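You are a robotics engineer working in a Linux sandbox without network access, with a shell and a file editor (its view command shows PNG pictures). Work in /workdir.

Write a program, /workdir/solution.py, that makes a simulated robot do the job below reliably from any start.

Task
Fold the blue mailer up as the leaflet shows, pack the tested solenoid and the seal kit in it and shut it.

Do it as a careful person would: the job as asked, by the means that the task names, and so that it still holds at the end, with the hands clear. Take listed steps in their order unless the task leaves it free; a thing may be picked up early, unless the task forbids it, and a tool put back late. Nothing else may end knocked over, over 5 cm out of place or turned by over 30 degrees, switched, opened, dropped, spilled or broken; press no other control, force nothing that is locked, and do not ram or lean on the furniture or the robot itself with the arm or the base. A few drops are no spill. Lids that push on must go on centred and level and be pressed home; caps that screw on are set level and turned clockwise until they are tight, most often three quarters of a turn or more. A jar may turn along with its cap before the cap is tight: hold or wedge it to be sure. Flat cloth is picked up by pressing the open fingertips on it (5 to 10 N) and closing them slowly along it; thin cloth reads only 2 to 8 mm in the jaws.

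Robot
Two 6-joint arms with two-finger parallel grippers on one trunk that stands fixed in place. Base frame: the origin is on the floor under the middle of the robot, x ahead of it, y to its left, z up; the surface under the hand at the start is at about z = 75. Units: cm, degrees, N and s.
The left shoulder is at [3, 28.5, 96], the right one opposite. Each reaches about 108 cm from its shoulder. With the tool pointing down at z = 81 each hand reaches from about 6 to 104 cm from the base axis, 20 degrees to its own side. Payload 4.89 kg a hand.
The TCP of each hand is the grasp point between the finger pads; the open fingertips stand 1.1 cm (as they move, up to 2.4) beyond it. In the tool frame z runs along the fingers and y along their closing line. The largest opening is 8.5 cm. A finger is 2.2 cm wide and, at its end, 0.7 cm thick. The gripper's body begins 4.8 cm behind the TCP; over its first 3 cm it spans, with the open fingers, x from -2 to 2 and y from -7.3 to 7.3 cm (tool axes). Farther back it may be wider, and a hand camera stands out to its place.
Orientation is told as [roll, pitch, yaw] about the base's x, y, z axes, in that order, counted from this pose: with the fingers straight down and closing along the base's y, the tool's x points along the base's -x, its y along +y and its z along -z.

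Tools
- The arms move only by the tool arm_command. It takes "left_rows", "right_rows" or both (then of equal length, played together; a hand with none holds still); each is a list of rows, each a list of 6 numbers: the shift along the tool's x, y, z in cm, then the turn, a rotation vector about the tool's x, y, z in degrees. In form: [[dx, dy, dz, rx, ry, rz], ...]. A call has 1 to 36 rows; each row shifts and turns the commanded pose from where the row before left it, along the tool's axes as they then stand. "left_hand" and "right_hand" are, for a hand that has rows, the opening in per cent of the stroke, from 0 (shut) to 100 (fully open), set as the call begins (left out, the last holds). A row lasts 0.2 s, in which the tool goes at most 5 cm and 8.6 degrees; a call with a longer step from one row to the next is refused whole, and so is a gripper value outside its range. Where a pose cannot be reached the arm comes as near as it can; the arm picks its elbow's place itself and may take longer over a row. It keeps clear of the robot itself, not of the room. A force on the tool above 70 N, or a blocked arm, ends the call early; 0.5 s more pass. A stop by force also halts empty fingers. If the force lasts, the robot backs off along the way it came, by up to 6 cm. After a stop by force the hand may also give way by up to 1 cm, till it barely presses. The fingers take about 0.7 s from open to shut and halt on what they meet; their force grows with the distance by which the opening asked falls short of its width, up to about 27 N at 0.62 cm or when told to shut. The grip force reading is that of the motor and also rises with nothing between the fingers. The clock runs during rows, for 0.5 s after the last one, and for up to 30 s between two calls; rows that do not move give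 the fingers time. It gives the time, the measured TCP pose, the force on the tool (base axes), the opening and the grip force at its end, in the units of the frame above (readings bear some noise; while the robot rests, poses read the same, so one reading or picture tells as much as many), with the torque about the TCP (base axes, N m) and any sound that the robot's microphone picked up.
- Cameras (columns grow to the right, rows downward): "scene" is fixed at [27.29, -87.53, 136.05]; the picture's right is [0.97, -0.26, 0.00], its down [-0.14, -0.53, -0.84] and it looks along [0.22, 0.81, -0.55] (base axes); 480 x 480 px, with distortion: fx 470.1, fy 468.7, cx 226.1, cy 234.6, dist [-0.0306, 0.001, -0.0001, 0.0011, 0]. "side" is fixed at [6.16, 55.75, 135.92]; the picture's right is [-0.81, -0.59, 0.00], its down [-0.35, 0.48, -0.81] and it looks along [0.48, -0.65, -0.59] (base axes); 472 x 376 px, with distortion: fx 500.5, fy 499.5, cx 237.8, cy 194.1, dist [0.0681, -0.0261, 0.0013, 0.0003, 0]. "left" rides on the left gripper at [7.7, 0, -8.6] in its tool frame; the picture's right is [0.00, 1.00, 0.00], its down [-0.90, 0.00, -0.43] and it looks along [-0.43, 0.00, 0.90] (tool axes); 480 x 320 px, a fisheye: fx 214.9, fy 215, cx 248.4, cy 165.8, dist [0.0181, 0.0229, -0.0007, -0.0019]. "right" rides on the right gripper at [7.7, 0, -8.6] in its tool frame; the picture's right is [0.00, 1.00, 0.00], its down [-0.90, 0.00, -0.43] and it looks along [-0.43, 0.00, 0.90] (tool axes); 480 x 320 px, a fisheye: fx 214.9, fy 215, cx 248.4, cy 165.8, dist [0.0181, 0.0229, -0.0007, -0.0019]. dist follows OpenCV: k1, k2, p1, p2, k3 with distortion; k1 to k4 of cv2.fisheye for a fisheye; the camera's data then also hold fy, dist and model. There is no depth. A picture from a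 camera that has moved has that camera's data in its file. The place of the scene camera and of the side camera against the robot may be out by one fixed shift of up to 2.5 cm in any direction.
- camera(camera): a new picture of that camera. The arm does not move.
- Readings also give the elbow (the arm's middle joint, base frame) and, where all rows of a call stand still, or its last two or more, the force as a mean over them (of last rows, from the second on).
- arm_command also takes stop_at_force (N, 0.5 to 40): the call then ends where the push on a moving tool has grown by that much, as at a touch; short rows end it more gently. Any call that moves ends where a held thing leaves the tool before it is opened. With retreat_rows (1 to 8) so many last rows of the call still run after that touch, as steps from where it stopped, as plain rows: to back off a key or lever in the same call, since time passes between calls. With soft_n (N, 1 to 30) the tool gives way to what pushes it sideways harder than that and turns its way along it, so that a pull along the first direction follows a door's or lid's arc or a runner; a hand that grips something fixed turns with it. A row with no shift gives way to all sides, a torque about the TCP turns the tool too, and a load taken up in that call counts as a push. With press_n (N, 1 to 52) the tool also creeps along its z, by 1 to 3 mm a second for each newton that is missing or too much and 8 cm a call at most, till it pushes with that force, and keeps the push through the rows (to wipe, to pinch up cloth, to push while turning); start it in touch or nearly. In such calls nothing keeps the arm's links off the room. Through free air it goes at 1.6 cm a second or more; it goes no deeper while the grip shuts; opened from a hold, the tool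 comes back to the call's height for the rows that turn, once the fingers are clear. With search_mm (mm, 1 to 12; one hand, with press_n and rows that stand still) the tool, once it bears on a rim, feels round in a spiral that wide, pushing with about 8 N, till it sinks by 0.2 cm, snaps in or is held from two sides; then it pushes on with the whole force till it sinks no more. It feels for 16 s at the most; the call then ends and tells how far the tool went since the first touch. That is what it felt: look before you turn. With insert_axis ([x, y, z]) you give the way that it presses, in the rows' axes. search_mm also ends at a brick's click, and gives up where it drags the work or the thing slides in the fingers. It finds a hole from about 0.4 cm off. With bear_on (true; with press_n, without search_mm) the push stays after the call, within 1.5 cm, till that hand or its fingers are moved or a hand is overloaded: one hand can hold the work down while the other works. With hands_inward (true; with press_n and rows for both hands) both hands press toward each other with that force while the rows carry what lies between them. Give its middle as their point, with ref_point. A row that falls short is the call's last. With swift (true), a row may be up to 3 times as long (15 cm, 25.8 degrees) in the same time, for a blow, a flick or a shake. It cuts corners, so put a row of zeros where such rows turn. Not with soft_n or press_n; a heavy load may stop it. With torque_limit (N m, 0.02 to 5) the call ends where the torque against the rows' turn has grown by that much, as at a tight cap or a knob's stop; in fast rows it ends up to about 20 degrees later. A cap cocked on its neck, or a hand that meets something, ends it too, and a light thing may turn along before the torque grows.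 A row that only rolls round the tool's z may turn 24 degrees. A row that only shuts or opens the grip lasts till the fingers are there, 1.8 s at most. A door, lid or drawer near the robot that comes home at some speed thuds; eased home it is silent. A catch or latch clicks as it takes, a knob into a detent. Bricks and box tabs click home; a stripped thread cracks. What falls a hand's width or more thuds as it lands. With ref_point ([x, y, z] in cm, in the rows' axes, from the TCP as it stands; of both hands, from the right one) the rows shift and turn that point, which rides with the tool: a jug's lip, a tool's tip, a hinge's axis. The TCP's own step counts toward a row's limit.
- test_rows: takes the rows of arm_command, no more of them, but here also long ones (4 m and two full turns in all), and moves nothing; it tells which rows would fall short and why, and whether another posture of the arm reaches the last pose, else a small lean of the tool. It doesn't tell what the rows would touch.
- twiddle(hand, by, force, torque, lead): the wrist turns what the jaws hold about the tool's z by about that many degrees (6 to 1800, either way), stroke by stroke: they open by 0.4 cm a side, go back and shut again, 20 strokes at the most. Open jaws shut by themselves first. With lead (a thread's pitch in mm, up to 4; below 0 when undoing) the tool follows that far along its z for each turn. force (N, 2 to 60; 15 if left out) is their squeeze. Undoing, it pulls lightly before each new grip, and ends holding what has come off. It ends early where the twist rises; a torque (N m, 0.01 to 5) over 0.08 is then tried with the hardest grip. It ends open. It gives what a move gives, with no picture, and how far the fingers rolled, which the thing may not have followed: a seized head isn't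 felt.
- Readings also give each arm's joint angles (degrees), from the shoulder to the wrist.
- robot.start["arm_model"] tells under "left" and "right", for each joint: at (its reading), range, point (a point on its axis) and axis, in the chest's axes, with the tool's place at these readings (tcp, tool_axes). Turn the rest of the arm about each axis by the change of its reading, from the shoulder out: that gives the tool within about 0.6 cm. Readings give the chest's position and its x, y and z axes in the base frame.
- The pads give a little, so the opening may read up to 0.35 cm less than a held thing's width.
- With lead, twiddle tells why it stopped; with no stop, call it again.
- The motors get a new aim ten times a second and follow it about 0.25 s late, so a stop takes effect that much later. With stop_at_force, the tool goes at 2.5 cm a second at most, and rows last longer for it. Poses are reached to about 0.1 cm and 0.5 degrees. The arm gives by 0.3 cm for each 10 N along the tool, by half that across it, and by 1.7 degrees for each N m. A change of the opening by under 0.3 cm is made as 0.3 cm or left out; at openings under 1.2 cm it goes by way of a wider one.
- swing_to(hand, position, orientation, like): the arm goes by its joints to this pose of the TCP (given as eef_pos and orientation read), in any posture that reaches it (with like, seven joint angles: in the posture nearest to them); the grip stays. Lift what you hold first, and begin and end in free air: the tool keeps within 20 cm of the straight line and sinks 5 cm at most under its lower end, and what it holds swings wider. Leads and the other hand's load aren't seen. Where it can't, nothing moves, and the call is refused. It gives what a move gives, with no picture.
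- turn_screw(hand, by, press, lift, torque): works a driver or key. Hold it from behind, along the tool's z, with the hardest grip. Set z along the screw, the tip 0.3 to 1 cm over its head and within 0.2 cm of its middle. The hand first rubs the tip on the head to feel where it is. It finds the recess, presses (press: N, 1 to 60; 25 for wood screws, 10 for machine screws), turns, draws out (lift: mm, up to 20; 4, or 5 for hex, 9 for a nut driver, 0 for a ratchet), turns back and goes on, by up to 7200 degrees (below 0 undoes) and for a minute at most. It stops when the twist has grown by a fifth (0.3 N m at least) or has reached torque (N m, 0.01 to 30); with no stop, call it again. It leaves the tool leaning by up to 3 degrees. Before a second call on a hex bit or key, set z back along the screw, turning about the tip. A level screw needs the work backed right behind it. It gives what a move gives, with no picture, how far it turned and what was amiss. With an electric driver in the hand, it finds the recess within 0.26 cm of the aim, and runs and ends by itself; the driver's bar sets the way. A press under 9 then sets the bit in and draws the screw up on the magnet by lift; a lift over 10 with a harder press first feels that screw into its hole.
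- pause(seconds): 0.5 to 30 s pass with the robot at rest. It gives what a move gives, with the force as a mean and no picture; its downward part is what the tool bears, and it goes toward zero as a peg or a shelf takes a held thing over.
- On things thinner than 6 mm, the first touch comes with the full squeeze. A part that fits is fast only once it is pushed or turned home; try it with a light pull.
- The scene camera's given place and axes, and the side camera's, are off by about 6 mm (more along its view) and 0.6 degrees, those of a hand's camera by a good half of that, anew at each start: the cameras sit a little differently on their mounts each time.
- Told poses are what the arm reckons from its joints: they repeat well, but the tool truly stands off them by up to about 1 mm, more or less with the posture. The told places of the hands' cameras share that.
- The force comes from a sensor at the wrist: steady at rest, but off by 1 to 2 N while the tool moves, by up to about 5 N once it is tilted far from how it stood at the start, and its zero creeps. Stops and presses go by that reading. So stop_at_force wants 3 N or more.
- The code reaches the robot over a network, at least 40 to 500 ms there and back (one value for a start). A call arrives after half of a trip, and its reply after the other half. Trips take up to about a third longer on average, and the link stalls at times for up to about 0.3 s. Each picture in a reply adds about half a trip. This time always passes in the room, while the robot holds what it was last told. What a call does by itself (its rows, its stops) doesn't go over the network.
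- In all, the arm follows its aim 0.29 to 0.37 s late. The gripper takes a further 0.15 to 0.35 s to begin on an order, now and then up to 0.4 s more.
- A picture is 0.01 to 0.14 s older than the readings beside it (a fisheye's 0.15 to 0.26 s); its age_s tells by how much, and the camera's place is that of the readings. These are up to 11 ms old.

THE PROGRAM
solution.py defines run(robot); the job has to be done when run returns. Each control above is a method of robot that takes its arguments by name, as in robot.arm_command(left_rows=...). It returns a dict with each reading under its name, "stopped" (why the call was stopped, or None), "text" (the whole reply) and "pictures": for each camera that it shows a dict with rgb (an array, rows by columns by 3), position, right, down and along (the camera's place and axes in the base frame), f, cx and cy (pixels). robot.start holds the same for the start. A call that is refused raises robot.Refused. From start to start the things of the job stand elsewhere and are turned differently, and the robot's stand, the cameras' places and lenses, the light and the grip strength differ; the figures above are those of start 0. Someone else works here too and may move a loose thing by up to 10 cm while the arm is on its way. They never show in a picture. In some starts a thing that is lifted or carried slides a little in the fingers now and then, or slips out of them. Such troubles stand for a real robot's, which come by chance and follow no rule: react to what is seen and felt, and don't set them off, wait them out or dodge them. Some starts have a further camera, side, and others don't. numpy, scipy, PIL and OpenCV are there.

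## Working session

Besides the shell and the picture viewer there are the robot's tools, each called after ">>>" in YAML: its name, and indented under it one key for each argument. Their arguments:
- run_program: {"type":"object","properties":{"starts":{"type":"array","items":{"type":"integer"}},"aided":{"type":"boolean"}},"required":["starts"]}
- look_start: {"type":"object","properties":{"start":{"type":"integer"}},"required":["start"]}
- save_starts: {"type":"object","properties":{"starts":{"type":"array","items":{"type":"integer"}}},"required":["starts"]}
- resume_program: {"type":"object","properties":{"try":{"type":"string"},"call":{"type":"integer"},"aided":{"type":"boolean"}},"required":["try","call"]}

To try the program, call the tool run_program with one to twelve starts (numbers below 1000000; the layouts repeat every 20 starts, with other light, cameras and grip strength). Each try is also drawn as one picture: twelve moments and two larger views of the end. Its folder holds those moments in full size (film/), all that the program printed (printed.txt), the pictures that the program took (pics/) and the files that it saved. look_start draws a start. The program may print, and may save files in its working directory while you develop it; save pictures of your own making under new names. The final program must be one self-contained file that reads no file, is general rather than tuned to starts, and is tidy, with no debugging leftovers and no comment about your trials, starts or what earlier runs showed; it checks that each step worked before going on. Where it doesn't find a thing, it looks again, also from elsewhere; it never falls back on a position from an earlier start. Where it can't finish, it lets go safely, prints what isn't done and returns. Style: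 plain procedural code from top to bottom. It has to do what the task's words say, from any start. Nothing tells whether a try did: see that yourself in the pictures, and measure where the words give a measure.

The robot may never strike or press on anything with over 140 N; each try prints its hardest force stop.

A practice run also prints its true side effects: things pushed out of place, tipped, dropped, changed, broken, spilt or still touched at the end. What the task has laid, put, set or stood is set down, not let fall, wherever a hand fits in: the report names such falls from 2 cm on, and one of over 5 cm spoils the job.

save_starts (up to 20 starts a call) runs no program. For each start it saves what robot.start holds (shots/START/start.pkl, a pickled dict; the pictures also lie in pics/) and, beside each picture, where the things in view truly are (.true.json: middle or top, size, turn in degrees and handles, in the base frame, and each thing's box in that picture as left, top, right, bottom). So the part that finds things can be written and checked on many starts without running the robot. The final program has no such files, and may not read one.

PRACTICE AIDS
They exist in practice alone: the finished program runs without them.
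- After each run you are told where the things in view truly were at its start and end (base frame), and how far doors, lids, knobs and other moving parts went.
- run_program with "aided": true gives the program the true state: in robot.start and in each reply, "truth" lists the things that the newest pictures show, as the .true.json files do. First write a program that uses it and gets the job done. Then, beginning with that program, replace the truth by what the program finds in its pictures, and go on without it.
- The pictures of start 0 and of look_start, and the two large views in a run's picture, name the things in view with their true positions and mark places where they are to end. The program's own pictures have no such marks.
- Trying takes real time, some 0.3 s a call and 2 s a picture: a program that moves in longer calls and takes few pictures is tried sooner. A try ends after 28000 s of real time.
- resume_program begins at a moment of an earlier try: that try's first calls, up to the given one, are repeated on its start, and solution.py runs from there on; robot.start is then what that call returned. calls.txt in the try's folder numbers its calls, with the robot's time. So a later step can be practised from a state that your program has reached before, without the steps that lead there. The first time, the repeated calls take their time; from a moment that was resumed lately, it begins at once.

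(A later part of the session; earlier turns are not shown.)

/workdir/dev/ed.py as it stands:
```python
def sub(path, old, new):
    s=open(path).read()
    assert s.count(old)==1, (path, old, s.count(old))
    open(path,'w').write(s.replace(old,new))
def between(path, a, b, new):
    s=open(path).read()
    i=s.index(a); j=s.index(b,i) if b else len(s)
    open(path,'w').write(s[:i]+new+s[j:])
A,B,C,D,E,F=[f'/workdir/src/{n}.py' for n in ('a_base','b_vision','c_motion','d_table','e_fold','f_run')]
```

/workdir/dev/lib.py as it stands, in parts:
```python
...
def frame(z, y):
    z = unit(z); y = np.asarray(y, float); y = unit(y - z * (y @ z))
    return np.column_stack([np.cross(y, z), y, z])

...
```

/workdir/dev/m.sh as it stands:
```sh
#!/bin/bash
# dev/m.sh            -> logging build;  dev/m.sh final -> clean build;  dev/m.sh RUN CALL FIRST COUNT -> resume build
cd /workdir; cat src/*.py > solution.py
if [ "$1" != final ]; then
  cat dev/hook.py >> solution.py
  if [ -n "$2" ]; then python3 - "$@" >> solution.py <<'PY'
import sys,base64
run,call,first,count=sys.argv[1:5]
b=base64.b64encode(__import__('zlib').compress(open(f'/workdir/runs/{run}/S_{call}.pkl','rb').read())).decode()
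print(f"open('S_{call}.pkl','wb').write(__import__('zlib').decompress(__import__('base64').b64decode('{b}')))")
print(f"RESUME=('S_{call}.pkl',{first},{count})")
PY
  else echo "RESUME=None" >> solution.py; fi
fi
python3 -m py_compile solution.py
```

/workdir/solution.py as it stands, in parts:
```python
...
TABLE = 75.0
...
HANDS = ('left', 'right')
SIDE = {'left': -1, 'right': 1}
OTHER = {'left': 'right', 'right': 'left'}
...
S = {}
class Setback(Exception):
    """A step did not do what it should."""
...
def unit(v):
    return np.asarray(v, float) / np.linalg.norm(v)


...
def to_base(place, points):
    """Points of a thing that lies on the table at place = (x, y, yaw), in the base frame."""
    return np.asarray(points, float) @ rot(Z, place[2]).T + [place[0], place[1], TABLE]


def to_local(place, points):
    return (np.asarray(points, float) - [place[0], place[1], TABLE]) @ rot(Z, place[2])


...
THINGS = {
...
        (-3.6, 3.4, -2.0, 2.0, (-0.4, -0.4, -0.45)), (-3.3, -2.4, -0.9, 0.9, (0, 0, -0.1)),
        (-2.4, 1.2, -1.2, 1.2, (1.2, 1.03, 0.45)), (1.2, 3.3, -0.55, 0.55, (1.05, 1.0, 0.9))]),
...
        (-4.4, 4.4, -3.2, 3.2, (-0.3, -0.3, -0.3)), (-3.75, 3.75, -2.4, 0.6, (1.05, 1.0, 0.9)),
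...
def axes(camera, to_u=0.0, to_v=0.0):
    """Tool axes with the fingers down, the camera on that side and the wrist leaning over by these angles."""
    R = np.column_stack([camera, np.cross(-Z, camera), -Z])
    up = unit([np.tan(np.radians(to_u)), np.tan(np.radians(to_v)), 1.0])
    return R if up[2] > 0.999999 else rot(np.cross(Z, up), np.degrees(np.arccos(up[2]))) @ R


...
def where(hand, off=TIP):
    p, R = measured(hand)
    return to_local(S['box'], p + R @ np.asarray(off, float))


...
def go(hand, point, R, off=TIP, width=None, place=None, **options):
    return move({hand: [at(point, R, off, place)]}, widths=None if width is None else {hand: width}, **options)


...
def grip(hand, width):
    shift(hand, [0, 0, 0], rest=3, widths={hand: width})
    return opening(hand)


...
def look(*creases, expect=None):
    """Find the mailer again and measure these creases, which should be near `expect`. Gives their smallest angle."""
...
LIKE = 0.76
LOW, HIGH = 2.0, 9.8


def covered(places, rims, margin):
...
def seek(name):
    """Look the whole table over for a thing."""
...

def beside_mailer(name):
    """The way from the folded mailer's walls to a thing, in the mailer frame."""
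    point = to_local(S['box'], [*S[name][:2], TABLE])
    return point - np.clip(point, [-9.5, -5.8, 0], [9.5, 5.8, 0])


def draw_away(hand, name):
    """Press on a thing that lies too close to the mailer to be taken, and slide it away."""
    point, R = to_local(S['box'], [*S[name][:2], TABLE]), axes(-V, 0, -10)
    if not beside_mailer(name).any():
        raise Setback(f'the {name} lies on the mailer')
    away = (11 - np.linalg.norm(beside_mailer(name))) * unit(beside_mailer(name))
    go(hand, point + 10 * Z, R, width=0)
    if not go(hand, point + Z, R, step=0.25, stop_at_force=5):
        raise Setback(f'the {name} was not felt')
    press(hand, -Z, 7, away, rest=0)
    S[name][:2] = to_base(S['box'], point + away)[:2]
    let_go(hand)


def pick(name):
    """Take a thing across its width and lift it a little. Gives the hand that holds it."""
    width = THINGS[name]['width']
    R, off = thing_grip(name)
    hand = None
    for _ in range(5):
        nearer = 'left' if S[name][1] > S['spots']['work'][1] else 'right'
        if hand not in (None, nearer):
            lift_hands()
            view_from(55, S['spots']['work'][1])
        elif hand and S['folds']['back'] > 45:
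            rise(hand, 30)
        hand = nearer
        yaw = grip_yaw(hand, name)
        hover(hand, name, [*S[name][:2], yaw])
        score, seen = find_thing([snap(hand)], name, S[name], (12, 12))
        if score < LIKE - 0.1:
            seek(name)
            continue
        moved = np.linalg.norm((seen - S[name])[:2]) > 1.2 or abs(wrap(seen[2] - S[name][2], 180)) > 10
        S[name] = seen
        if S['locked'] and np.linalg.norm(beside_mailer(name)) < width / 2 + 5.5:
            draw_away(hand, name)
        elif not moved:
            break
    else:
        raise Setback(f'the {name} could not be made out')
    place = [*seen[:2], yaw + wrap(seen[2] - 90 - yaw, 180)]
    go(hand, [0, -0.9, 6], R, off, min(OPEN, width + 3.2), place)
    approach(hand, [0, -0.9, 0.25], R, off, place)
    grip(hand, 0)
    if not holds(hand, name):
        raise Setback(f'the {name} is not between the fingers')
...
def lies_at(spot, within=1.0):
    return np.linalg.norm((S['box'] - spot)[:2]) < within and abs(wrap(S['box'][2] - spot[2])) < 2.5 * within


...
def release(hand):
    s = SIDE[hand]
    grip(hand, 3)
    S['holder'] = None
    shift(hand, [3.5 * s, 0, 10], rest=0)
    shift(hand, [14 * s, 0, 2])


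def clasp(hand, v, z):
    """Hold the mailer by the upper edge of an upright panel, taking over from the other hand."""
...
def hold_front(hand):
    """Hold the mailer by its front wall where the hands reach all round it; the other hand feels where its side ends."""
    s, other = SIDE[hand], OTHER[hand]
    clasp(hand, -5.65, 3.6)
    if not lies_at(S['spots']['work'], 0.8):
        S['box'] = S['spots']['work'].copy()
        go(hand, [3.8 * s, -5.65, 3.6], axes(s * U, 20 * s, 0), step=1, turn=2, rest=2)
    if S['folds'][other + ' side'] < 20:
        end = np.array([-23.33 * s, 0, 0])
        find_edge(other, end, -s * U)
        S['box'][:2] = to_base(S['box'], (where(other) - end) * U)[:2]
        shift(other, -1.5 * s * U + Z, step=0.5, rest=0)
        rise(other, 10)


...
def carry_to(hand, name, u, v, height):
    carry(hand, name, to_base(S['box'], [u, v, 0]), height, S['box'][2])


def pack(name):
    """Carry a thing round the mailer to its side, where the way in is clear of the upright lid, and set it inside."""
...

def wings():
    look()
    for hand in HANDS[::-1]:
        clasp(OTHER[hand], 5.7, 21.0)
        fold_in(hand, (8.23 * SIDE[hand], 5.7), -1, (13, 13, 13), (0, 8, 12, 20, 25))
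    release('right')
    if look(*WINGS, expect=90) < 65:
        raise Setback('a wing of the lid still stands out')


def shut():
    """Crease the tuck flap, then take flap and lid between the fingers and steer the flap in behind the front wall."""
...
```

```bash
cd /workdir; cat src/b_vision.py; cat dev/x.py dev/x.sh dev/hook.py
```

```text
# ---------------------------------------------------------------- pictures

def project(pic, points):
    """Pixels of base-frame points in a hand camera's fisheye picture."""
    d = np.asarray(points, float) - pic['position']
    x, y, z = d @ pic['right'], d @ pic['down'], d @ pic['along']
    r = np.hypot(x, y) + 1e-9
    angle = np.arctan2(r, z)
    scale = angle * np.polyval([*pic['dist'][3::-1], 1], angle ** 2) / r
    return np.stack([pic['f'] * scale * x + pic['cx'], pic['fy'] * scale * y + pic['cy']], -1)


def remounted(pic, error):
    """A picture with its camera shifted (cm) and turned (degrees) along its own axes."""
    axes = np.column_stack([pic['right'], pic['down'], pic['along']])
    right, down, along = (axes @ Rotation.from_rotvec(error[3:], degrees=True).as_matrix()).T
    return {**pic, 'position': pic['position'] + axes @ error[:3], 'right': right, 'down': down, 'along': along}


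def greenness(tone):
    return cv2.GaussianBlur(tone[..., 1] - (tone[..., 0] + tone[..., 2]) / 2, (0, 0), 1.5)


def table_tint(pic, tone):
    """The table's tint in a picture: that of the work area, where the mailer does not cover it."""
    area = grid(46, 68, -45, 30, 0.5).reshape(-1, 2)
    cols, rows = project(pic, np.column_stack([area, np.full(len(area), TABLE)])).astype(int).T
    rows, cols = rows.clip(0, len(tone) - 1), cols.clip(0, tone.shape[1] - 1)
    tints = (tone - tone.mean(2, keepdims=True))[rows, cols][pic['clear'][rows, cols]]
    blueness = tints[:, 2] - tints[:, 0]
    return np.median(tints[abs(blueness - np.percentile(blueness[blueness < 0.6], 25)) < 0.12], axis=0)


def develop(hand, pic):
    """Add to a picture the part that the fingers leave clear, and its colours as logarithms against the table's."""
    pic = remounted({k: np.asarray(v) for k, v in pic.items()}, S.get((hand, 'mount'), np.zeros(6)))
    pic['hand'] = hand
    rows, cols = np.indices(pic['rgb'].shape[:2])
    x, y = (cols - pic['cx']) / pic['f'], (rows - pic['cy']) / pic['fy']
    angle = np.hypot(x, y) + 1e-9
    pic['clear'] = (angle < 1.08) & (y * np.tan(np.minimum(angle, 1.5)) / angle < 0.09) & (rows > 1)
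    rgb = cv2.GaussianBlur(pic['rgb'].astype(np.float32), (0, 0), 0.7)
    tone = np.log(rgb + 8)
    if (hand, 'tint') not in S:
        S[hand, 'tint'] = table_tint(pic, tone)
    tone -= S[hand, 'tint']
    pic['tone'] = tone - np.median(tone[pic['clear'] & (np.ptp(tone, axis=2) < 0.15)])
    glare = np.interp(rgb[..., 2], [150, 235, 250], [0, 1, 1.5])
    blue = (tone[..., 2] - tone[..., 0] > 0.4 - 0.22 * glare) & (tone[..., 2] - tone[..., 1] > 0.1 - 0.17 * glare)
    pic['blue'] = cv2.morphologyEx((blue & pic['clear']).astype(np.uint8), cv2.MORPH_CLOSE, np.ones((5, 5), np.uint8))
    return pic


def grid(x0, x1, y0, y1, cell):
    return np.stack(np.meshgrid(np.arange(x0, x1, cell), np.arange(y0, y1, cell), indexing='ij'), -1)


def from_above(pic, cells, height):
    """A picture's colours at these cells of a level plane, and which of the cells it shows."""
    pixels = project(pic, np.dstack([cells, np.full(cells.shape[:2], TABLE + height)])).astype(np.float32)
    return (cv2.remap(pic['tone'], pixels, None, cv2.INTER_LINEAR),
            cv2.remap(pic['clear'].astype(np.uint8), pixels, None, cv2.INTER_NEAREST) > 0)


# ---------------------------------------------------------------- finding the mailer

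def panel(corners):
    """The rim of a flat panel as points about a centimetre apart."""
    corners = np.array(corners, float)
    rim = np.vstack([np.linspace(a, b, int(np.linalg.norm(b - a)) + 1, endpoint=False)
                     for a, b in zip(corners, np.roll(corners, -1, 0))])
    return np.column_stack([rim, np.full(len(rim), 0.25)])


FLOOR = panel([(-9.33, -5.65), (9.33, -5.65), (9.33, 5.65), (-9.33, 5.65)])
WALL = panel([(-9, 5.65), (9, 5.65), (9, 12.12), (-9, 12.12)])
EAR = panel([(9, 5.8), (14.05, 5.8), (14.05, 10.6), (11.6, 11.9), (9, 11.9)])
OUTER = panel([(9.33, -5.65), (15.83, -5.65), (15.83, 5.65), (9.33, 5.65)])
INNER = panel([(15.83, -5.3), (22.9, -4.95), (22.9, 4.95), (15.83, 5.3)])
LID = panel([(-8.23, 12.12), (8.23, 12.12), (8.23, 23.11), (-8.23, 23.11)])
WING = panel([(8.23, 12.5), (9.7, 12.95), (11.5, 14.35), (13.5, 17.1), (13.5, 20.5), (8.23, 22.5)])
FLAP = panel([(-7.6, 23.11), (7.6, 23.11), (7.6, 27.4), (6.3, 28.95), (-6.3, 28.95), (-7.6, 27.4)])

EARS = [f'{hand} {wall} ear' for hand in HANDS for wall in ('back', 'front')]
SIDES = [f'{hand} side' for hand in HANDS]
WINGS = [f'{hand} wing' for hand in HANDS]
FLAT = dict.fromkeys(['back', 'front', 'lid', 'flap', *EARS, *SIDES, *WINGS], 0.0)


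def card(folds):
    """The mailer's panels with its creases at these angles; a side that is well up is taken to be rolled over."""
    def bent(points, axis, at, angle):
        hinge = np.array([at * (axis is V), at * (axis is U), 0.15])
        return (points - hinge) @ rot(U if axis is U else -V, angle).T + hinge

    def pair(name, points, at):
        return [bent(points, V, at, folds[f'{hand} {name}']) * [SIDE[hand], 1, 1] for hand in HANDS]

    top = [LID, bent(FLAP, U, 23.11, folds['flap'])] + pair('wing', WING, 8.23)
    back = [WALL] + pair('back ear', EAR, 9) + [bent(p, U, 12.12, folds['lid']) for p in top]
    panels = [FLOOR] + [bent(p, U, 5.65, folds['back']) for p in back]
    panels += [bent(p, U, 5.65, folds['front']) * [1, -1, 1] for p in [WALL] + pair('front ear', EAR, 9)]
    for hand in HANDS:
        angle = folds[hand + ' side']
        side = [OUTER, bent(INNER, V, 15.83, min(2 * angle, 180) * (angle > 42))]
        panels += [(bent(p, V, 9.33, angle) + np.array([0.2, 0, 0.2]) * angle / 90) * [SIDE[hand], 1, 1] for p in side]
    return panels


def silhouette(pic, place, panels):
    mask = np.zeros(pic['clear'].shape, np.uint8)
    pixels = np.round(project(pic, to_base(place, np.vstack(panels))) * 16).astype(np.int32)
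    for rim in np.split(pixels, np.cumsum([len(p) for p in panels])[:-1]):
        cv2.fillPoly(mask, [rim], 1, shift=4)
    return mask


def blue_card(pic):
    """The mailer in a picture: the large blue parts, with the deep shade and whatever else they enclose."""
    _, labels, stats, _ = cv2.connectedComponentsWithStats(pic['blue'])
    areas = stats[:, cv2.CC_STAT_AREA] * (np.arange(len(stats)) > 0)
    mask = (areas >= max(0.35 * areas.max(), 1))[labels].astype(np.uint8)
    if mask.any():
        hull = cv2.fillConvexPoly(np.zeros_like(mask), cv2.convexHull(cv2.findNonZero(mask)), 1)
        tone = cv2.GaussianBlur(pic['tone'], (0, 0), 1.0)
        shade = tone.mean(2) < 1.5 * np.clip(tone[..., 2] - tone[..., 0], 0, 0.3) - 1.3
        mask = cv2.morphologyEx(mask | hull & shade, cv2.MORPH_CLOSE, np.ones((5, 5), np.uint8))
    return binary_fill_holes(mask) & pic['clear']


def overlap(pics, masks, place, panels):
    drawn = [(silhouette(p, place, panels) > 0) & p['clear'] for p in pics]
    return sum((d & m).sum() for d, m in zip(drawn, masks)) / max(1, sum((d | m).sum() for d, m in zip(drawn, masks)))


def search_mailer(pics, masks, panels):
    """Rough places of the mailer, best first: at every turn its outline is slid onto the middle of the blue."""
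    def middle(pic, mask):
        m = cv2.moments(mask.astype(np.uint8))
        return np.array([m['m10'], m['m01']]) / max(m['m00'], 1)

    pic, mask = max(zip(pics, masks), key=lambda both: both[1].sum())
    cells = grid(15, 100, -60, 60, 1.0).reshape(-1, 2)
    pixels = project(pic, np.column_stack([cells, np.full(len(cells), TABLE)]))
    def on_table(pixel):
        return cells[np.argmin(np.linalg.norm(pixels - pixel, axis=1))]

    target, places = on_table(middle(pic, mask)), []
    for yaw in range(0, 360, 8):
        place = np.array([*(target - (rot(Z, yaw) @ np.vstack(panels).mean(0))[:2]), yaw])
        for _ in range(4):
            drawn = (silhouette(pic, place, panels) > 0) & pic['clear']
            if drawn.any():
                place[:2] += target - on_table(middle(pic, drawn))
        places.append(place)
    return sorted(places, key=lambda place: -overlap(pics, masks, place, panels))


def fit_outline(pics, masks, view, first, weights):
    """Vary x from `first` till the outline that view(x) = (pictures, place, panels) gives lies on the blue's rim."""
    def sample(image, pic, place, points):
        return map_coordinates(image, project(pic, to_base(place, points))[:, ::-1].T, order=1)

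    def depth(mask):
        return cv2.distanceTransform(mask.astype(np.uint8), cv2.DIST_L2, 5)

    fields = [depth(~m & p['clear']) - depth(m | ~p['clear']) for p, m in zip(pics, masks)]
    x = np.array([*first, *[0.0] * len(pics)])
    for scale in (6, 2.5, 1, 1):
        pics, place, panels = view(x)
        points = np.vstack(panels)
        rims = [(sample(depth(silhouette(p, place, panels)), p, place, points) < 1.6)
                & (sample(depth(p['clear']), p, place, points) > 2 + 2 * scale) for p in pics]

        def misfit(x):
            pics, place, panels = view(x)
            points, blurs = np.vstack(panels), x[len(first):]
            gaps = np.concatenate([sample(f, p, place, points[rim]) + blur
                                   for f, p, rim, blur in zip(fields, pics, rims, blurs)])
            gaps = np.sign(gaps) * scale * np.sqrt(np.log1p((gaps / scale) ** 2))
            return np.concatenate([gaps, (x[:len(first)] - first) * weights, blurs])

        x = least_squares(misfit, x, max_nfev=12).x
    return x[:len(first)]


def fit_mailer(pics, masks, place, expected, loose):
    """The mailer's place, the angles of its creases (the `loose` ones measured), and how well it overlaps the blue."""
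    def merit(name, angle):
        return overlap(pics, masks, place, card({**folds, name: angle})) - 4e-5 * abs(angle - expected[name])

    def view(x):
        return pics, x[:3], card({**folds, **dict(zip(loose, x[3:]))})

    folds = dict(expected)
    for _ in range(2 if loose else 1):
        for name in loose:
            folds[name] = max([folds[name], expected[name], *range(-40, 111, 10)], key=lambda angle: merit(name, angle))
        x = fit_outline(pics, masks, view, np.array([*place, *(folds[name] for name in loose)], float),
                        [0, 0, 0] + [0.15] * len(loose))
        place = np.array([x[0], x[1], wrap(x[2])])
        folds.update(zip(loose, x[3:]))
    return place, folds, overlap(pics, masks, place, card(folds))


def calibrate(pics, place):
    """Find how the hand cameras sit on their mounts from several views of the flat blank."""
    panels = card(FLAT)

    def view(x):
        return [remounted(p, x[3:9] if p['hand'] == 'left' else x[9:15]) for p in pics], x[:3], panels

    x = fit_outline(pics, [blue_card(p) for p in pics], view, np.array([*place, *np.zeros(12)]), [0, 0, 0] + [5] * 12)
    for hand, error in zip(HANDS, (x[3:9], x[9:15])):
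        S[hand, 'mount'] = S.get((hand, 'mount'), 0) + error
    return view(x)[:2]


def find_mailer(pics, folds, last=None, loose=()):
    """The best fit of the mailer: from its last place, and if that is a poor one, from anywhere on the table."""
    masks = [blue_card(p) for p in pics]
    fits = [] if last is None else [fit_mailer(pics, masks, last, folds, loose)]
    if not fits or fits[0][2] < 0.88:
        fits += [fit_mailer(pics, masks, place, folds, loose) for place in search_mailer(pics, masks, card(folds))[:3]]
    return max(fits, key=lambda fit: fit[2])


# ---------------------------------------------------------------- finding the things to pack

# A thing's looks are patches laid over each other, its shadow first:
# (from, to along it; from, to across it; colour against the table's). It may land on its back if it falls.
THINGS = {
    'solenoid': dict(length=6.6, width=2.4, top=1.5, slot=(-3.5, 0.2), like_in_box=0.42, face=[
        (-3.6, 3.4, -2.0, 2.0, (-0.4, -0.4, -0.45)), (-3.3, -2.4, -0.9, 0.9, (0, 0, -0.1)),
        (-2.4, 1.2, -1.2, 1.2, (1.2, 1.03, 0.45)), (1.2, 3.3, -0.55, 0.55, (1.05, 1.0, 0.9))]),
    'seal kit': dict(length=7.5, width=4.8, top=1.8, slot=(2.1, 0.0), like_in_box=0.56, face=[
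        (-4.4, 4.4, -3.2, 3.2, (-0.3, -0.3, -0.3)), (-3.75, 3.75, -2.4, 0.6, (1.05, 1.0, 0.9)),
        (-3.75, 3.75, 0.6, 2.4, (0.6, 0.88, 0.65))], back=[
        (-4.4, 4.4, -3.2, 3.2, (-0.3, -0.3, -0.3)), (-3.75, 3.75, -2.4, 2.4, (0.1, 0.72, 0.32))]),
}


def likeness(thing, side, yaw, half, cell):
    """How a thing that lies at this turn looks from above, and the mask of it with a margin round it."""
    along, across = (grid(-half, half + cell / 2, -half, half + cell / 2, cell) @ rot(Z, yaw)[:2, :2]).transpose(2, 0, 1)
    image = np.zeros((*along.shape, 3), np.float32)
    for a, b, c, d, colour in thing[side]:
        inside = np.minimum.reduce([along - a, b - along, across - c, d - across])
        image += np.clip(2 * inside + 0.5, 0, 1)[..., None] * (np.float32(colour) - image)
    mask = (abs(along) < thing['length'] / 2 + 1.2) & (abs(across) < thing['width'] / 2 + 1.2)
    image = stressed(image)
    return (image - image[mask].mean()) * mask[..., None], mask.astype(np.float32)


def stressed(tone):
    """Colour counts for more than brightness, which shadows and sheen change."""
    light = tone.mean(2, keepdims=True)
    return (light + 2.5 * (tone - light)).astype(np.float32)


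def match_thing(pic, name, place, extent, cell, yaws):
    """Where, within `extent` of a place, a picture is most like a thing; a score of 1 is a perfect likeness."""
    def summed(image, weights):
        return cv2.matchTemplate(image, weights, cv2.TM_CCORR)

    thing = THINGS[name]
    half = cell * round((np.hypot(thing['length'], thing['width']) / 2 + 1) / cell)
    u, v = np.add(extent, half)
    cells = grid(-u, u, -v, v, cell) @ rot(Z, place[2])[:2, :2].T + place[:2]
    tone, shown = from_above(pic, cells, thing['top'])
    shown &= np.linalg.norm(cells - pic['position'][:2], axis=2) < 1.3 * (pic['position'][2] - TABLE)
    tone[~shown | (tone[..., 2] - tone[..., 0] > 0.35) & (tone[..., 2] > tone[..., 1])] = 0
    tone = stressed(tone)
    best = (-np.inf, None)
    for side, yaw in product(['face', 'back'] if 'back' in thing and name in S['fallen'] else ['face'], yaws):
        image, mask = likeness(thing, side, yaw, half, cell)
        spread = summed((tone ** 2).sum(2), mask) - summed(tone.sum(2), mask) ** 2 / (3 * mask.sum())
        _, score, _, (col, row) = cv2.minMaxLoc(2 * summed(tone, image) / ((image ** 2).sum() + spread))
        if score > best[0]:
            best = (score, np.array([*cells[row + len(image) // 2, col + len(image) // 2], wrap(place[2] + yaw)]))
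    return best


def find_thing(pics, name, place=(56, 0, 0), extent=(31, 55)):
    """The best match of a thing in these pictures, as its score and its place."""
    found = []
    for pic in pics:
        _, rough = match_thing(pic, name, place, extent, 0.4, range(0, 360, 12))
        found.append(match_thing(pic, name, rough, (1.2, 1.2), 0.15, range(-10, 11, 2)))
    return max(found, key=lambda both: both[0])
_todo = [('seal kit', 10.6), ('solenoid', 12.6)]
def x():
    for name in THINGS:
        if _todo and _todo[-1][0] == name:
            at_u = _todo.pop()[1]
            look()
            hand = pick(name)
            s = np.sign(where(hand)[0])
            carry_to(hand, name, 22 * s, -0.5, LOW)
            carry_to(hand, name, abs(at_u) * s, -0.3, HIGH)
            grip(hand, THINGS[name]['width'] + 1.5)
            raise Setback('induced')
        pack(name)
#!/bin/bash
# dev/x.sh RUN PKLCALL CALL  (experiment in dev/x.py, function x)
cd /workdir; dev/m.sh $1 $2 0 1
cat dev/x.py >> solution.py
cat >> solution.py <<P

def _x():
    _L['n'] = $3; S['aim'] = {h: measured(h) for h in HANDS}; x()
JOB = [('x', _wrapped('x', _x))]
P
python3 -m py_compile solution.py


# ---- development hooks
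import sys as _sys, pickle as _pickle
np.set_printoptions(precision=2, suppress=True, linewidth=200)
_L = {'n': 0, 'seen': {}, 'T': {}}
def log(*a): print(*a, file=_L['f'], flush=True)
def _short(n): return ''.join(w[0] for w in n.split()).upper() if n != 'lid' else 'LID'
def _things(r):
    t = r.get('truth') or []
    if isinstance(t, dict): t = t.get('things', t)
    return {x['name'].replace('blue mailer ', ''): x for x in t}
class _Proxy:
    def __init__(self, robot): self.r = robot; self.start = robot.start; self.Refused = robot.Refused
    def __getattr__(self, name):
        def call(**kw):
            r = getattr(self.r, name)(**kw); _L['n'] += 1
            f = _sys._getframe(1); names = []
            while f and f.f_code.co_name not in ('run', '_run'):
                if f.f_code.co_name not in ('f', 'send', 'move', '<lambda>', '<listcomp>', 'shift', 'go'): names.append(f.f_code.co_name)
                f = f.f_back
            s = f"#{_L['n']} {'.'.join(names[::-1])}"
            old, S['last'] = S['last'], r
            for h in HANDS:
                if h + '_rows' in kw:
                    s += f" | {h[0]} " + ','.join('%.1f' % x for x in where(h)) + ' F' + ','.join('%.0f' % x for x in force(h)) + (f" w{opening(h)}" if 0.05 < opening(h) < 8.3 else '')
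                elif name == 'arm_command' and np.linalg.norm(force(h)) > (40 if not r.get('stopped') or 'changed by as' in r['stopped'] or 'held thing' in r['stopped'] else 0) or _L.get('both') and name == 'arm_command':
                    s += f" | ({h[0]} " + ','.join('%.1f' % x for x in where(h)) + ' F' + ','.join('%.0f' % x for x in force(h)) + ')'
            S['last'] = old
            if r.get('stopped'): s += ' touch' if 'changed by as' in r['stopped'] else ' !!STOP ' + r['stopped'][:75]
            if r.get('heard'): s += ' !!HEARD ' + r['heard']
            T = _things(r); _L['T'].update(T); seen = _L['seen']; t = ''
            for n in sorted(T):
                if 'now' in T[n] and abs(T[n]['now'] - seen.get(n, 0)) >= 2.5:
                    seen[n] = T[n]['now']; t += f" {_short(n)}={T[n]['now']:.0f}"
            for n, tag in (('blue mailer', 'box'), ('seal kit', 'kit'), ('tested solenoid', 'sol')):
                if n in T:
                    m = T[n]; b = np.array([*m['centre'], m['yaw'] / 5])
                    if np.abs(b - seen.get(n, 0)).max() > 0.25:
                        seen[n] = b; t += f" {tag}{m['centre']}{m['yaw']:.0f}".replace(', ', ',') + (f"t{m['tilt']}" if m.get('tilt') else '')
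            log(s + (' ||' + t if t else ''))
            return r
        return call
def _err(p):
    m = _L['T'].get('blue mailer')
    return None if not m else np.array([p[0] - m['centre'][0], p[1] - m['centre'][1], wrap(p[2] - m['yaw'])])
_find_mailer, _find_thing, _calibrate, _lay_out, _run = find_mailer, find_thing, calibrate, lay_out, run
def find_mailer(pics, folds, *a, **k):
    r = _find_mailer(pics, folds, *a, **k)
    log('  @@ mailer', r[0], 'err', _err(r[0]), 'mech', _err(S['box']), ' '.join(f'{_short(k).lower()}{r[1][k]:.0f}' for k in (a[1] if len(a) > 1 else ())), *['%.3f' % x for x in r[2:]]); return r
def find_thing(pics, name, *a, **k):
    r = _find_thing(pics, name, *a, **k); log('  @@', name, '%.2f' % r[0], r[1]); return r
def calibrate(*a):
    r = _calibrate(*a); log('  @@ cal err', _err(r[1]), S['left', 'mount'], S['right', 'mount']); return r
def lay_out(pics):
    _lay_out(pics); log('  @@ spots', S['spots'])
    cv2.imwrite('map.png', np.dstack([S['bare'] * 120, needed_room() * 120, (footprint('solenoid', 0) | footprint('seal kit', 0)) * 255]).astype(np.uint8)[::-1, ::-1])
_hold_front = hold_front
def hold_front(hand):
    _hold_front(hand); log('  @@ felt', _err(S['box']))
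def _wrapped(task, step):
    def f():
        log('==', task, _L['n'])
        _pickle.dump({k: v for k, v in S.items() if k not in ('robot', 'last', 'pics')}, open(f"S_{_L['n']}.pkl", 'wb'))
        try: step()
        except Setback as e: log('  !!SETBACK', e); raise
    return f
JOB = [(t, _wrapped(t, s)) for t, s in JOB]
def run(robot):
    _L['f'] = open('log.txt', 'w'); _L['T'].update(_things(robot.start))
    if RESUME:
        global JOB
        path, first, count = RESUME
        _L['n'] = int(re.search(r'S_(\d+)', path).group(1)); JOB = JOB[first:first + count]
        keep = _pickle.load(open(path, 'rb'))
        class D(dict):
            def clear(self): pass
            def update(self, **k): dict.update(self, **k); dict.update(self, keep); keep.clear()
        globals()['S'] = D()
    _run(_Proxy(robot))
```

```bash
cd /workdir/dev; cat > e1.py <<'EOF'
from ed import *
between(D, 'def beside_mailer(name):', 'def pick(name):', '''def beside_mailer(name):
    """The way from the folded mailer's walls to a thing, in the mailer frame."""
    point = to_local(S['box'], [*S[name][:2], TABLE])
    return point - np.clip(point, [-9.5, -5.8, 0], [9.5, 5.8, 0])


def make_way(name):
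    """Slide the folded mailer away from a thing that lies too close to it to be taken."""
    seek(name)
    gap = beside_mailer(name)
    if not gap.any():
        raise Setback(f'the {name} lies on the mailer')
    if np.linalg.norm(gap) < ELBOW_ROOM:
        hand = 'left' if gap[0] > 0 else 'right'
        away = np.clip(gap - (ELBOW_ROOM + 3) * unit(gap), [-11, -4, 0], [11, 7, 0])
        drag(hand, np.array([*to_base(S['box'], away)[:2], S['box'][2]]))
        release(hand)
        look()


''')
sub(D, '''    for _ in range(5):
        nearer =''', '''    for _ in range(5):
        if S['locked'] and np.linalg.norm(beside_mailer(name)) < ELBOW_ROOM:
            make_way(name)
        nearer =''')
sub(D, '''        if S['locked'] and np.linalg.norm(beside_mailer(name)) < width / 2 + 5.5:
            draw_away(hand, name)
        elif not moved:
''', '''        if not moved:
''')
sub(D, "LOW, HIGH = 2.0, 9.8\n", "LOW, HIGH = 2.0, 9.8\nELBOW_ROOM = 9.0\n")
between(E, 'def hold_front(hand):', "    if S['folds'][other + ' side'] < 20:", '''def drag(hand, spot):
    """Take the mailer by its front wall and slide it to a spot."""
    s = SIDE[hand]
    clasp(hand, -5.65, 3.6)
    if not lies_at(spot, 0.8):
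        S['box'] = spot.copy()
        go(hand, [3.8 * s, -5.65, 3.6], axes(s * U, 20 * s, 0), step=1, turn=2, rest=2)


def hold_front(hand):
    """Hold the mailer where the hands reach all round it; the other hand feels where its side ends."""
    s, other = SIDE[hand], OTHER[hand]
    drag(hand, S['spots']['work'])
''')
sub(E, '''def wings():
    look()
''', '''def wings():
    look()
    if not lies_at(S['spots']['work'], 2.5):
        drag('left', S['spots']['work'])
        release('left')
        look()
''')
EOF
python3 e1.py; cat > x.py <<'EOF'
_todo = [('seal kit', 10.6), ('solenoid', 12.6)]
def x():
    S['locked'] = list(HANDS)
    for name in THINGS:
        if _todo and _todo[-1][0] == name:
            at_u = _todo.pop()[1]
            look()
            hand = pick(name)
            s = np.sign(where(hand)[0])
            carry_to(hand, name, 22 * s, -0.5, LOW)
            carry_to(hand, name, abs(at_u) * s, -0.3, HIGH)
            grip(hand, THINGS[name]['width'] + 1.5)
            raise Setback('induced')
        pack(name)
    wings()
    shut()
EOF
cd ..; dev/x.sh 066_start120 317 317; tail -c 600 solution.py; head -5 runs/082*/calls.txt; cat dev/l.sh dev/s.sh
```

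```text
olenoid', 12.6)]
def x():
    S['locked'] = list(HANDS)
    for name in THINGS:
        if _todo and _todo[-1][0] == name:
            at_u = _todo.pop()[1]
            look()
            hand = pick(name)
            s = np.sign(where(hand)[0])
            carry_to(hand, name, 22 * s, -0.5, LOW)
            carry_to(hand, name, abs(at_u) * s, -0.3, HIGH)
            grip(hand, THINGS[name]['width'] + 1.5)
            raise Setback('induced')
        pack(name)
    wings()
    shut()

def _x():
    _L['n'] = 317; S['aim'] = {h: measured(h) for h in HANDS}; x()
JOB = [('x', _wrapped('x', _x))]
1 1.4 s arm_command
2 4.1 s arm_command
3 4.4 s camera
4 5.0 s camera
5 7.2 s arm_command
#!/bin/bash
# compact log: dev/l.sh RUN [from] [to]
d=$(ls -d /workdir/runs/$1* | head -1)
python3 - "$d/log.txt" "${2:-0}" "${3:-99999}" <<'P'
import sys,re
n=0
for l in open(sys.argv[1]):
    m=re.match(r'#(\d+)',l)
    if m: n=int(m.group(1))
    if not int(sys.argv[2])<=n<=int(sys.argv[3]): continue
    if m and '||' not in l and '!!' not in l and re.search(r'(snap|rise|view_from|let_go|travel)\b',l): continue
    l=re.sub(r'^(#\d+) \S*?([a-z_]+(\.[a-z_]+)?) ',r'\1 \2 ',l).replace('-0,','0,').replace(',-0 ',',0 ').replace(' | ',' ')
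    print(l.rstrip()[:170])
P
#!/bin/bash
# summary of runs: dev/s.sh 050
python3 - "$@" <<'P'
import sys,re,glob
for d in sorted(glob.glob(f'/workdir/runs/{sys.argv[1]}*')):
    L=open(d+'/log.txt').read().splitlines()
    print('#####',d.split('/')[-1],open(d+'/printed.txt').read().strip().split('\n')[-1][:60])
    steps=[l.split()[-1] for l in L if l.startswith('==')]
    errs=[m.group(1).split() for l in L for m in [re.search(r'@@ mailer.*? err \[(.*?)\]',l)] if m]
    fits=['min %.2f'%min(float(l.split()[-1]) for l in L if '@@ mailer' in l)]
    errs=[[max((e[i] for e in errs[2:]),key=lambda x:abs(float(x)),default=0) for i in range(3)]] if errs else []
    fits+=[' '.join(l.split()[1][:3]+re.search(r' 0(\.\d+)',l).group(1) for l in L if re.search('@@ s[oe]',l) and 'spots' not in l)]
    print(' steps',' '.join(steps),'| fits',' '.join(fits))
    if errs: print(' err',' '.join('/'.join('%.1f'%float(x) for x in e) for e in errs).replace('0.','.').replace('-.0','0').replace('.0','0'))
    print(' felt',' '.join(l.split('[')[1].split()[1] for l in L if '@@ felt' in l))
    st={}
    for l in L:
        for k,v in re.findall(r'([A-Z]{2,3})=(-?\d+)',l): st[k]=v
        m=re.search(r'F(-?\d+),(-?\d+),(-?\d+)',l)
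        big=m and max(abs(int(x)) for x in m.groups())>12 and not re.search(r'press|overfold',l)
        if '!!' in l and 'held thing' not in l and 'click' not in l or big or ('held thing' in l and re.search('carry|pick',l)): print('  ',l[:190])
    print(' end',' '.join(f'{k}{v}' for k,v in st.items()),'clicks',sum(l.count('click') for l in L))
P
```

>>> resume_program:
  try: "066_start120"
  call: 317
  aided: true

```text
start 120: the program ran to its end; ended at 1322 s after 207 calls; force stops 0; side effects: none; picture: runs/083_start120/film.png
truly, at the start (base frame, cm): blue mailer middle [42.8, -8.4, 75.1], turned -82.0 degrees; tested solenoid middle [38.9, 21.1, 76.2], turned 161.0 degrees; blue mailer inside top [43.2, -8.4, 75.3], turned -82.0 degrees; seal kit middle [40.6, -40.0, 75.9], turned -38.0 degrees; blue mailer right inner wall middle [45.7, -27.9, 75.1], turned to 0.0 degrees (shut 90.0, open 0.0); red spool middle [48.5, -55.1, 77.6], turned -90.0 degrees; blue mailer right wall top middle [45.1, -24.4, 75.1], turned to 0.0 degrees (shut 90.0, open 0.0); blue spring middle [41.0, -55.1, 76.7], turned -90.0 degrees; gold spool middle [48.5, -59.7, 77.5], turned -90.0 degrees; blue mailer right outer wall middle [44.6, -20.9, 75.1], turned to -0.0 degrees (shut 90.0, open 0.0); blue mailer left lid wing middle [58.8, 4.6, 75.1], turned to 0.0 degrees (shut 90.0, open 0.0); green spring middle [41.0, -59.7, 76.6], turned -90.0 degrees; blue mailer left back ear middle [49.8, 4.2, 75.1], turned to 0.0 degrees (shut 90.0, open 0.0); blue mailer right back ear middle [53.1, -18.5, 75.1], turned to 0.0 degrees (shut 90.0, open 0.0); blue mailer right front ear middle [35.8, -21.1, 75.1], turned to -0.0 degrees (shut 90.0, open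 0.0); black spool middle [48.5, -64.3, 77.4], turned -90.0 degrees
truly, at the end (base frame, cm): blue mailer middle [50.9, -7.1, 75.1], turned -91.0 degrees; tested solenoid middle [51.4, -3.6, 76.5], turned -180.0 degrees; seal kit middle [51.2, -9.1, 76.2], turned -1.0 degrees; blue mailer right wall top middle [50.8, -16.1, 81.6], turned to 92.6 degrees (shut 90.0, open 0.0); blue mailer left wall top middle [51.0, 1.9, 81.6], turned to 92.8 degrees (shut 90.0, open 0.0); blue mailer right lid wing middle [50.9, -15.3, 79.0], turned to 91.1 degrees (shut 90.0, open 0.0); blue mailer left lid wing middle [51.1, 1.0, 79.0], turned to 90.7 degrees (shut 90.0, open 0.0); blue mailer right outer wall middle [50.8, -16.5, 78.4], turned to 89.6 degrees (shut 90.0, open 0.0); blue mailer left outer wall middle [51.0, 2.2, 78.4], turned to 89.6 degrees (shut 90.0, open 0.0); blue mailer right inner wall middle [50.8, -15.8, 78.4], turned to 86.7 degrees (shut 90.0, open 0.0); blue mailer left inner wall middle [51.0, 1.5, 78.4], turned to 86.6 degrees (shut 90.0, open 0.0); blue mailer lid middle [50.9, -7.1, 81.4], turned to 91.3 degrees (shut 90.0, open 0.0); blue mailer back wall middle [56.5, -7.2, 78.4], turned to 91.1 degrees (shut 90.0, open 0.0); blue mailer tuck flap middle [45.5, -7.1, 78.3], turned to 88.3 degrees (shut 90.0, open 0.0); blue mailer front wall middle [45.2, -7.1, 78.4], turned to 89.3 degrees (shut 90.0, open 0.0); leaflet middle [88.2, -13.5, 88.3], turned -91.0 degrees
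truly, parts that move: blue mailer right inner wall turns from 90 (shut) to 0 (open) degrees: 0 at the start, 0 to 86.7 on the way, 86.7 at the end; blue mailer right wall top turns from 90 (shut) to 0 (open) degrees: 0 at the start, 0 to 93.2 on the way, 92.6 at the end; blue mailer right outer wall turns from 90 (shut) to 0 (open) degrees: -0 at the start, -0 to 89.6 on the way, 89.6 at the end; blue mailer left lid wing turns from 90 (shut) to 0 (open) degrees: 0 at the start, -4.8 to 169.7 on the way, 90.7 at the end; blue mailer left back ear turns from 90 (shut) to 0 (open) degrees: 0 at the start, 0 to 89.5 on the way, 89.5 at the end; blue mailer right back ear turns from 90 (shut) to 0 (open) degrees: 0 at the start, 0 to 89.5 on the way, 89.5 at the end; blue mailer right front ear turns from 90 (shut) to 0 (open) degrees: -0 at the start, -0 to 89.5 on the way, 89.5 at the end; blue mailer right lid wing turns from 90 (shut) to 0 (open) degrees: -3.5 at the start, -3.5 to 170.6 on the way, 91.1 at the end
Setback on the way to x: stopped in row 4 (left hand): the held thing left the tool; the commanded pose is now the measured one
Setback on the way to x: stopped in row 5 (left hand): the held thing left the tool; the commanded pose is now the measured one
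Setback on the way to x: induced
The mailer is folded, packed and shut.
```

```bash
cd /workdir; dev/l.sh 083 | grep -E '@@|!!|make_way|drag|release|==|sol\[|kit\[' | head -120
```

```text
== x 317
  @@ mailer [ 50.29  -6.55 -90.89] err [0.29 0.25 0.11] mech [0.4  0.23 0.23] b90 0.953
  @@ solenoid 0.86 [68.2  19.12  0.2 ]
#328 x.pick l -26.0,17.7,2.2 F1,0,-1 w2.41 || sol[67.8,19.2,78.0]-89
#330 carry_to.carry l -22.1,-0.4,2.1 F1,0,-1 w2.41 || sol[49.7,15.6,77.9]-91t1
#331 carry_to.carry l -22.1,-0.4,10.0 F0,0,-1 w2.41 || sol[49.7,15.6,85.7]-91t1
#332 carry_to.carry l -16.3,-0.2,10.0 F2,0,1 !!STOP stopped in row 4 (left hand): the held thing left the tool; the commanded p || sol[61.5,13.6,76.8]-88t155
  !!SETBACK stopped in row 4 (left hand): the held thing left the tool; the commanded pose is now the measured one
#333 back_off.withdraw l -16.2,-2.0,19.9 F1,0,0 || sol[60.8,11.8,76.2]180t90
== x 336
  @@ mailer [ 50.33  -6.58 -91.12] err [ 0.33  0.22 -0.12] mech [0.29 0.25 0.11] b90 0.955
  @@ solenoid 0.19 [  47.4   -12.55 -101.12]
  @@ solenoid 0.88 [ 60.6  11.8 172. ]
  @@ solenoid 0.84 [ 61.    11.74 172.  ]
#333 pick.grip l -18.4,10.5,0.5 F1,0,1 w2.41 || sol[60.7,11.7,76.2]110t90
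#334 pack.pick l -18.4,10.5,2.2 F2,0,-1 w2.41 || sol[60.7,11.7,77.9]118t90
#336 pack.carry l -27.0,10.7,2.2 F1,0,0 w2.41 || sol[61.1,20.4,77.9]79t89
#338 carry_to.carry l -27.0,10.6,2.1 F1,0,-1 w2.41 || sol[61.1,20.3,77.8]87t89
#340 carry_to.carry l -22.0,-0.2,2.1 F1,0,-1 w2.41 || sol[50.1,15.5,77.9]76t89
#341 carry_to.carry l -22.0,-0.2,7.5 F2,0,0 !!STOP stopped in row 5 (left hand): the held thing left the tool; the commanded p || sol[48.9,14.8,76.2]136t90
  !!SETBACK stopped in row 5 (left hand): the held thing left the tool; the commanded pose is now the measured one
== x 345
  @@ mailer [ 50.27  -6.56 -90.88] err [0.27 0.24 0.12] mech [ 0.33  0.22 -0.12] b90 0.954
  @@ solenoid 0.19 [  47.37  -12.54 -102.88]
  @@ solenoid 0.91 [ 48.93  14.85 137.1 ]
  @@ solenoid 0.88 [ 49.01  14.57 135.1 ]
#331 pick.grip l -21.0,-1.5,0.4 F1,-1,0 w2.41 || sol[48.9,14.8,76.2]-155t90
#332 pack.pick l -21.0,-1.5,2.1 F1,0,-1 w2.41 || sol[48.9,14.9,77.9]-155t90
#333 pack.carry l -21.0,-1.5,2.1 F1,0,-1 w2.41 || sol[48.9,14.9,78.0]-153t90
#334 pack.carry l -26.9,-1.2,2.2 F1,0,-1 w2.41 || sol[49.2,20.7,78.0]73t90
#336 carry_to.carry l -27.0,-1.3,2.2 F2,0,-1 w2.41 || sol[49.0,20.5,78.0]-88t90
#338 carry_to.carry l -22.1,-0.3,2.2 F1,0,-1 w2.41 || sol[49.9,15.6,78.0]-90t90
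#339 carry_to.carry l -22.1,-0.3,10.0 F1,0,-1 w2.41 || sol[49.9,15.6,85.8]-92t90
#340 carry_to.carry l -3.4,0.4,10.0 F1,0,0 w2.41 || sol[50.4,-3.1,85.8]-90t90
#341 pack.set_down l -3.5,0.5,1.7 F1,0,0 w2.41 || sol[50.4,-3.1,77.5]-89t90
#342 set_down.feel l -3.5,0.4,0.7 F2,0,1 w2.41 touch || sol[50.4,-3.1,76.5]-96t90
#343 set_down.grip l -3.5,0.4,0.7 F2,0,0 w3.17 || box[49.9,-6.4,75.1]-91 sol[50.4,-2.8,76.5]-180t90
#344 pack.set_down l -3.5,0.5,3.7 F1,0,0 w3.2 || sol[50.4,-2.8,76.5]180t90
  @@ mailer [ 50.29  -6.14 -91.26] err [ 0.39  0.26 -0.26] mech [ 0.37 -0.16  0.12] b90 0.955
  @@ solenoid 0.84 [ 50.06  -3.13 176.74]
  @@ mailer [ 50.26  -6.14 -91.45] err [ 0.36  0.26 -0.45] mech [ 0.39  0.26 -0.26] b90 0.956
  @@ seal kit 0.83 [ 57.95 -52.05  -0.3 ]
#358 x.pick r 45.7,9.1,1.9 F1,1,-1 w4.72 || kit[57.8,-52.0,77.6]0
#360 carry_to.carry r 21.9,-0.1,1.9 F2,0,-1 w4.72 || kit[49.2,-28.1,77.6]-2
#361 carry_to.carry r 21.9,-0.2,9.8 F1,1,-2 w4.72 || kit[49.2,-28.0,85.4]-2
#362 carry_to.carry r 10.5,-0.2,9.7 F1,0,-1 w4.72 || kit[49.5,-16.6,85.4]-2
#363 x.grip r 10.5,-0.2,9.7 F2,1,-1 w6.34 || kit[48.6,-21.1,75.9]-1t180
  !!SETBACK induced
== x 368
  @@ mailer [ 50.22  -6.17 -91.59] err [ 0.32  0.23 -0.59] mech [ 0.36  0.26 -0.45] b90 0.953
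  @@ solenoid 0.83 [ 50.15  -3.18 176.41]
  @@ mailer [ 50.25  -6.16 -91.52] err [ 0.35  0.24 -0.52] mech [ 0.32  0.23 -0.59] b90 0.954
  @@ seal kit 0.43 [ 49.03  -4.2  178.48]
  @@ seal kit 0.79 [ 48.6  -21.25   0.  ]
#328 drag.clasp l -6.8,-5.7,12.1 F0,0,1 w5.51
#330 clasp.grip l -3.8,-5.6,3.5 F0,0,1 w0.26 || box[50.3,-6.4,75.2]-92 sol[50.9,-2.8,76.5]161t90
#331 make_way.drag l -3.7,-5.7,3.6 F1,-1,0 w0.26 || box[50.4,-0.1,75.2]-92 sol[50.9,3.5,76.5]-128t90
#332 release.grip l -3.7,-5.7,3.6 F1,-1,0 w3.0 || sol[50.9,3.5,76.5]179t90
#333 make_way.release l -7.3,-5.7,13.6 F0,-1,0 w3.0
#334 make_way.release l -21.3,-5.8,15.6 F1,-1,0 w3.0
  @@ mailer [ 50.9    0.09 -91.81] err [0.5  0.19 0.19] mech [0.01 0.31 0.48] b90 0.952
  @@ seal kit 0.81 [ 48.75 -21.1   -2.  ]
#346 pack.pick r 21.3,-1.2,2.0 F1,1,-1 w4.75 || kit[48.5,-21.1,77.7]-1t180
#348 pack.carry r 27.0,-0.9,1.9 F1,1,0 w4.75 || kit[48.7,-26.9,77.6]-1t179
#352 carry_to.carry r 22.0,-0.3,1.9 F1,1,0 w4.72 || kit[49.4,-21.9,77.6]-1t179
#353 carry_to.carry r 22.0,-0.3,9.8 F1,1,-1 w4.72 || kit[49.4,-21.9,85.5]-1t179
#354 carry_to.carry r 2.1,0.2,9.7 F2,1,-1 w4.72 || kit[50.6,-2.0,85.4]-2t179
#355 pack.set_down r 2.2,0.3,1.4 F1,1,0 w4.72 || kit[50.7,-2.0,77.1]-2t180
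#356 set_down.feel r 2.2,0.3,0.5 F1,1,0 w4.72 touch || kit[50.7,-2.0,76.2]-2t180
  @@ mailer [ 50.82   0.08 -91.99] err [0.42 0.18 0.01] mech [0.5  0.19 0.19] b90 0.954
  @@ seal kit 0.75 [51.47 -2.28 -3.99]
  @@ mailer [ 50.82   0.08 -92.  ] err [ 0.42  0.18 -0.  ] mech [0.42 0.18 0.01] b90 0.954
#366 drag.clasp l -6.9,-5.7,12.1 F1,-1,0 w5.51
#368 clasp.grip l -3.8,-5.6,3.7 F1,-1,0 w0.26 || box[51.0,-0.1,75.1]-92 kit[51.2,-2.1,76.2]-2t180 sol[51.6,3.4,76.5]177t90
#369 wings.drag l -3.8,-5.6,3.7 F1,-1,0 w0.26 || box[50.1,-7.2,75.2]-90 kit[50.4,-9.2,76.2]0t180 sol[50.6,-3.6,76.5]-154t90
#370 release.grip l -3.8,-5.6,3.7 F1,-1,0 w3.0 || sol[50.6,-3.6,76.5]-179t90
#371 wings.release l -7.3,-5.7,13.6 F0,0,0 w3.0
#372 wings.release l -21.2,-5.7,15.6 F1,-1,0 w3.0
  @@ mailer [ 50.51  -7.03 -90.1 ] err [ 0.41  0.17 -0.1 ] mech [-0.1  0.2  0. ] b90 0.952
#381 wings.fold_in r 12.2,11.8,13.0 F0,0,-1 || TF=2 sol[50.8,-3.6,76.5]-175t90
#382 wings.fold_in r 4.4,4.0,13.0 F2,-2,-1 || RLW=171 box[50.5,-7.2,75.2]-90 kit[50.7,-9.1,76.2]0t180 sol[50.9,-3.6,76.5]173t90
#383 wings.fold_in r 10.0,2.1,13.0 F-1,0,-1 || RLW=91 sol[51.0,-3.6,76.5]158t90
#384 wings.fold_in r 21.0,2.1,22.0 F0,0,-1 || sol[51.1,-3.6,76.5]172t90
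#385 clasp.rise r 21.0,2.1,30.5 F0,0,-1 || sol[51.1,-3.6,76.5]-180t90
#386 wings.clasp r 6.8,5.6,29.4 F0,1,0 w5.48 || sol[51.1,-3.6,76.5]180t90
#387 clasp.approach r 3.9,5.8,21.0 F0,0,0 w5.48 || sol[51.1,-3.6,76.5]-180t90
#388 clasp.grip r 3.9,5.8,21.0 F0,0,0 w0.26 || sol[51.1,-3.6,76.5]-159t90
#389 release.grip l -3.8,5.7,21.0 F1,-1,0 w3.0 || sol[51.1,-3.6,76.5]-163t90
#390 clasp.release l -7.4,5.7,30.9 F0,0,0 w3.0 || sol[51.1,-3.6,76.5]-141t90
#391 clasp.release l -21.3,5.7,33.0 F1,0,0 w3.0 || sol[51.1,-3.6,76.5]-129t90
#392 wings.fold_in l -12.3,11.8,13.0 F0,-1,0 || sol[51.2,-3.6,76.5]-169t90
#393 wings.fold_in l -4.4,4.0,13.0 F1,-2,0 || LLW=170 kit[51.0,-9.0,76.2]0t180 sol[51.2,-3.5,76.5]174t90
#395 wings.fold_in l -21.0,2.0,22.0 F1,-1,0 || sol[51.2,-3.6,76.5]-179t90
#396 release.grip r 3.8,5.8,21.0 F0,0,0 w3.0
#397 wings.release r 7.3,5.8,31.0 F0,0,-1 w3.0
#398 wings.release r 21.3,5.9,33.0 F0,0,0 w3.0
  @@ mailer [ 51.06  -7.02 -90.77] err [ 0.36  0.08 -0.77] mech [-0.19  0.07 -0.1 ] lw93 rw93 b90 0.944
  @@ mailer [ 51.09  -6.98 -90.73] err [ 0.39  0.12 -0.73] mech [ 0.36  0.08 -0.77] lid1 f2 b91 0.948
#406 x.shut l -19.6,-0.1,14.0 F0,-1,1 w7.0 || box[50.8,-7.1,75.2]-90 sol[51.3,-3.5,76.5]-162t90
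#407 shut.approach l -9.7,-0.1,6.7 F1,0,1 w7.0 || sol[51.3,-3.5,76.5]-175t90
#409 bear.press l -9.5,0.0,5.5 F0,-4,25 w7.29 || sol[51.4,-3.5,76.5]-123t90
#410 shut.through r 3.9,3.3,20.2 F2,0,2 w0.33 || TF=43 sol[51.4,-3.5,76.5]-162t90
#411 shut.grip r 3.8,3.4,20.0 F3,0,-1 w4.49 || TF=39 sol[51.4,-3.5,76.5]-157t90
#412 x.shut r 5.9,-0.6,25.1 F3,0,-2 w4.49 || sol[51.4,-3.5,76.5]-154t90
#413 x.shut r 2.0,7.0,28.0 F0,0,0 w4.49 || sol[51.4,-3.5,76.5]-156t90
#414 shut.through r 2.0,-1.3,10.1 F1,-1,7 w4.65 || LID=47 TF=122 sol[51.4,-3.5,76.5]-160t90
#415 shut.through r 2.0,-2.3,7.8 F4,3,2 w4.69 || LID=67 TF=118 sol[51.4,-3.6,76.5]-142t90
#416 shut.through r 2.0,-3.2,8.1 F0,0,2 w4.49 !!STOP stopped in row 12 (right hand): the held thing left the tool; the commanded || LID=77 TF=100 sol[51.4,-3.6,76.5]-158t
#419 shut.let_go l -9.6,-0.1,6.4 F2,-1,0 w7.0 !!STOP stopped in row 6 (left hand): the held thing left the tool; the commanded p || sol[51.4,-3.6,76.5]-180t90
  @@ mailer [ 51.09  -6.96 -90.62] err [0.19 0.14 0.38] mech [0.19 0.12 0.27] lid99 f90 b89 0.969
```

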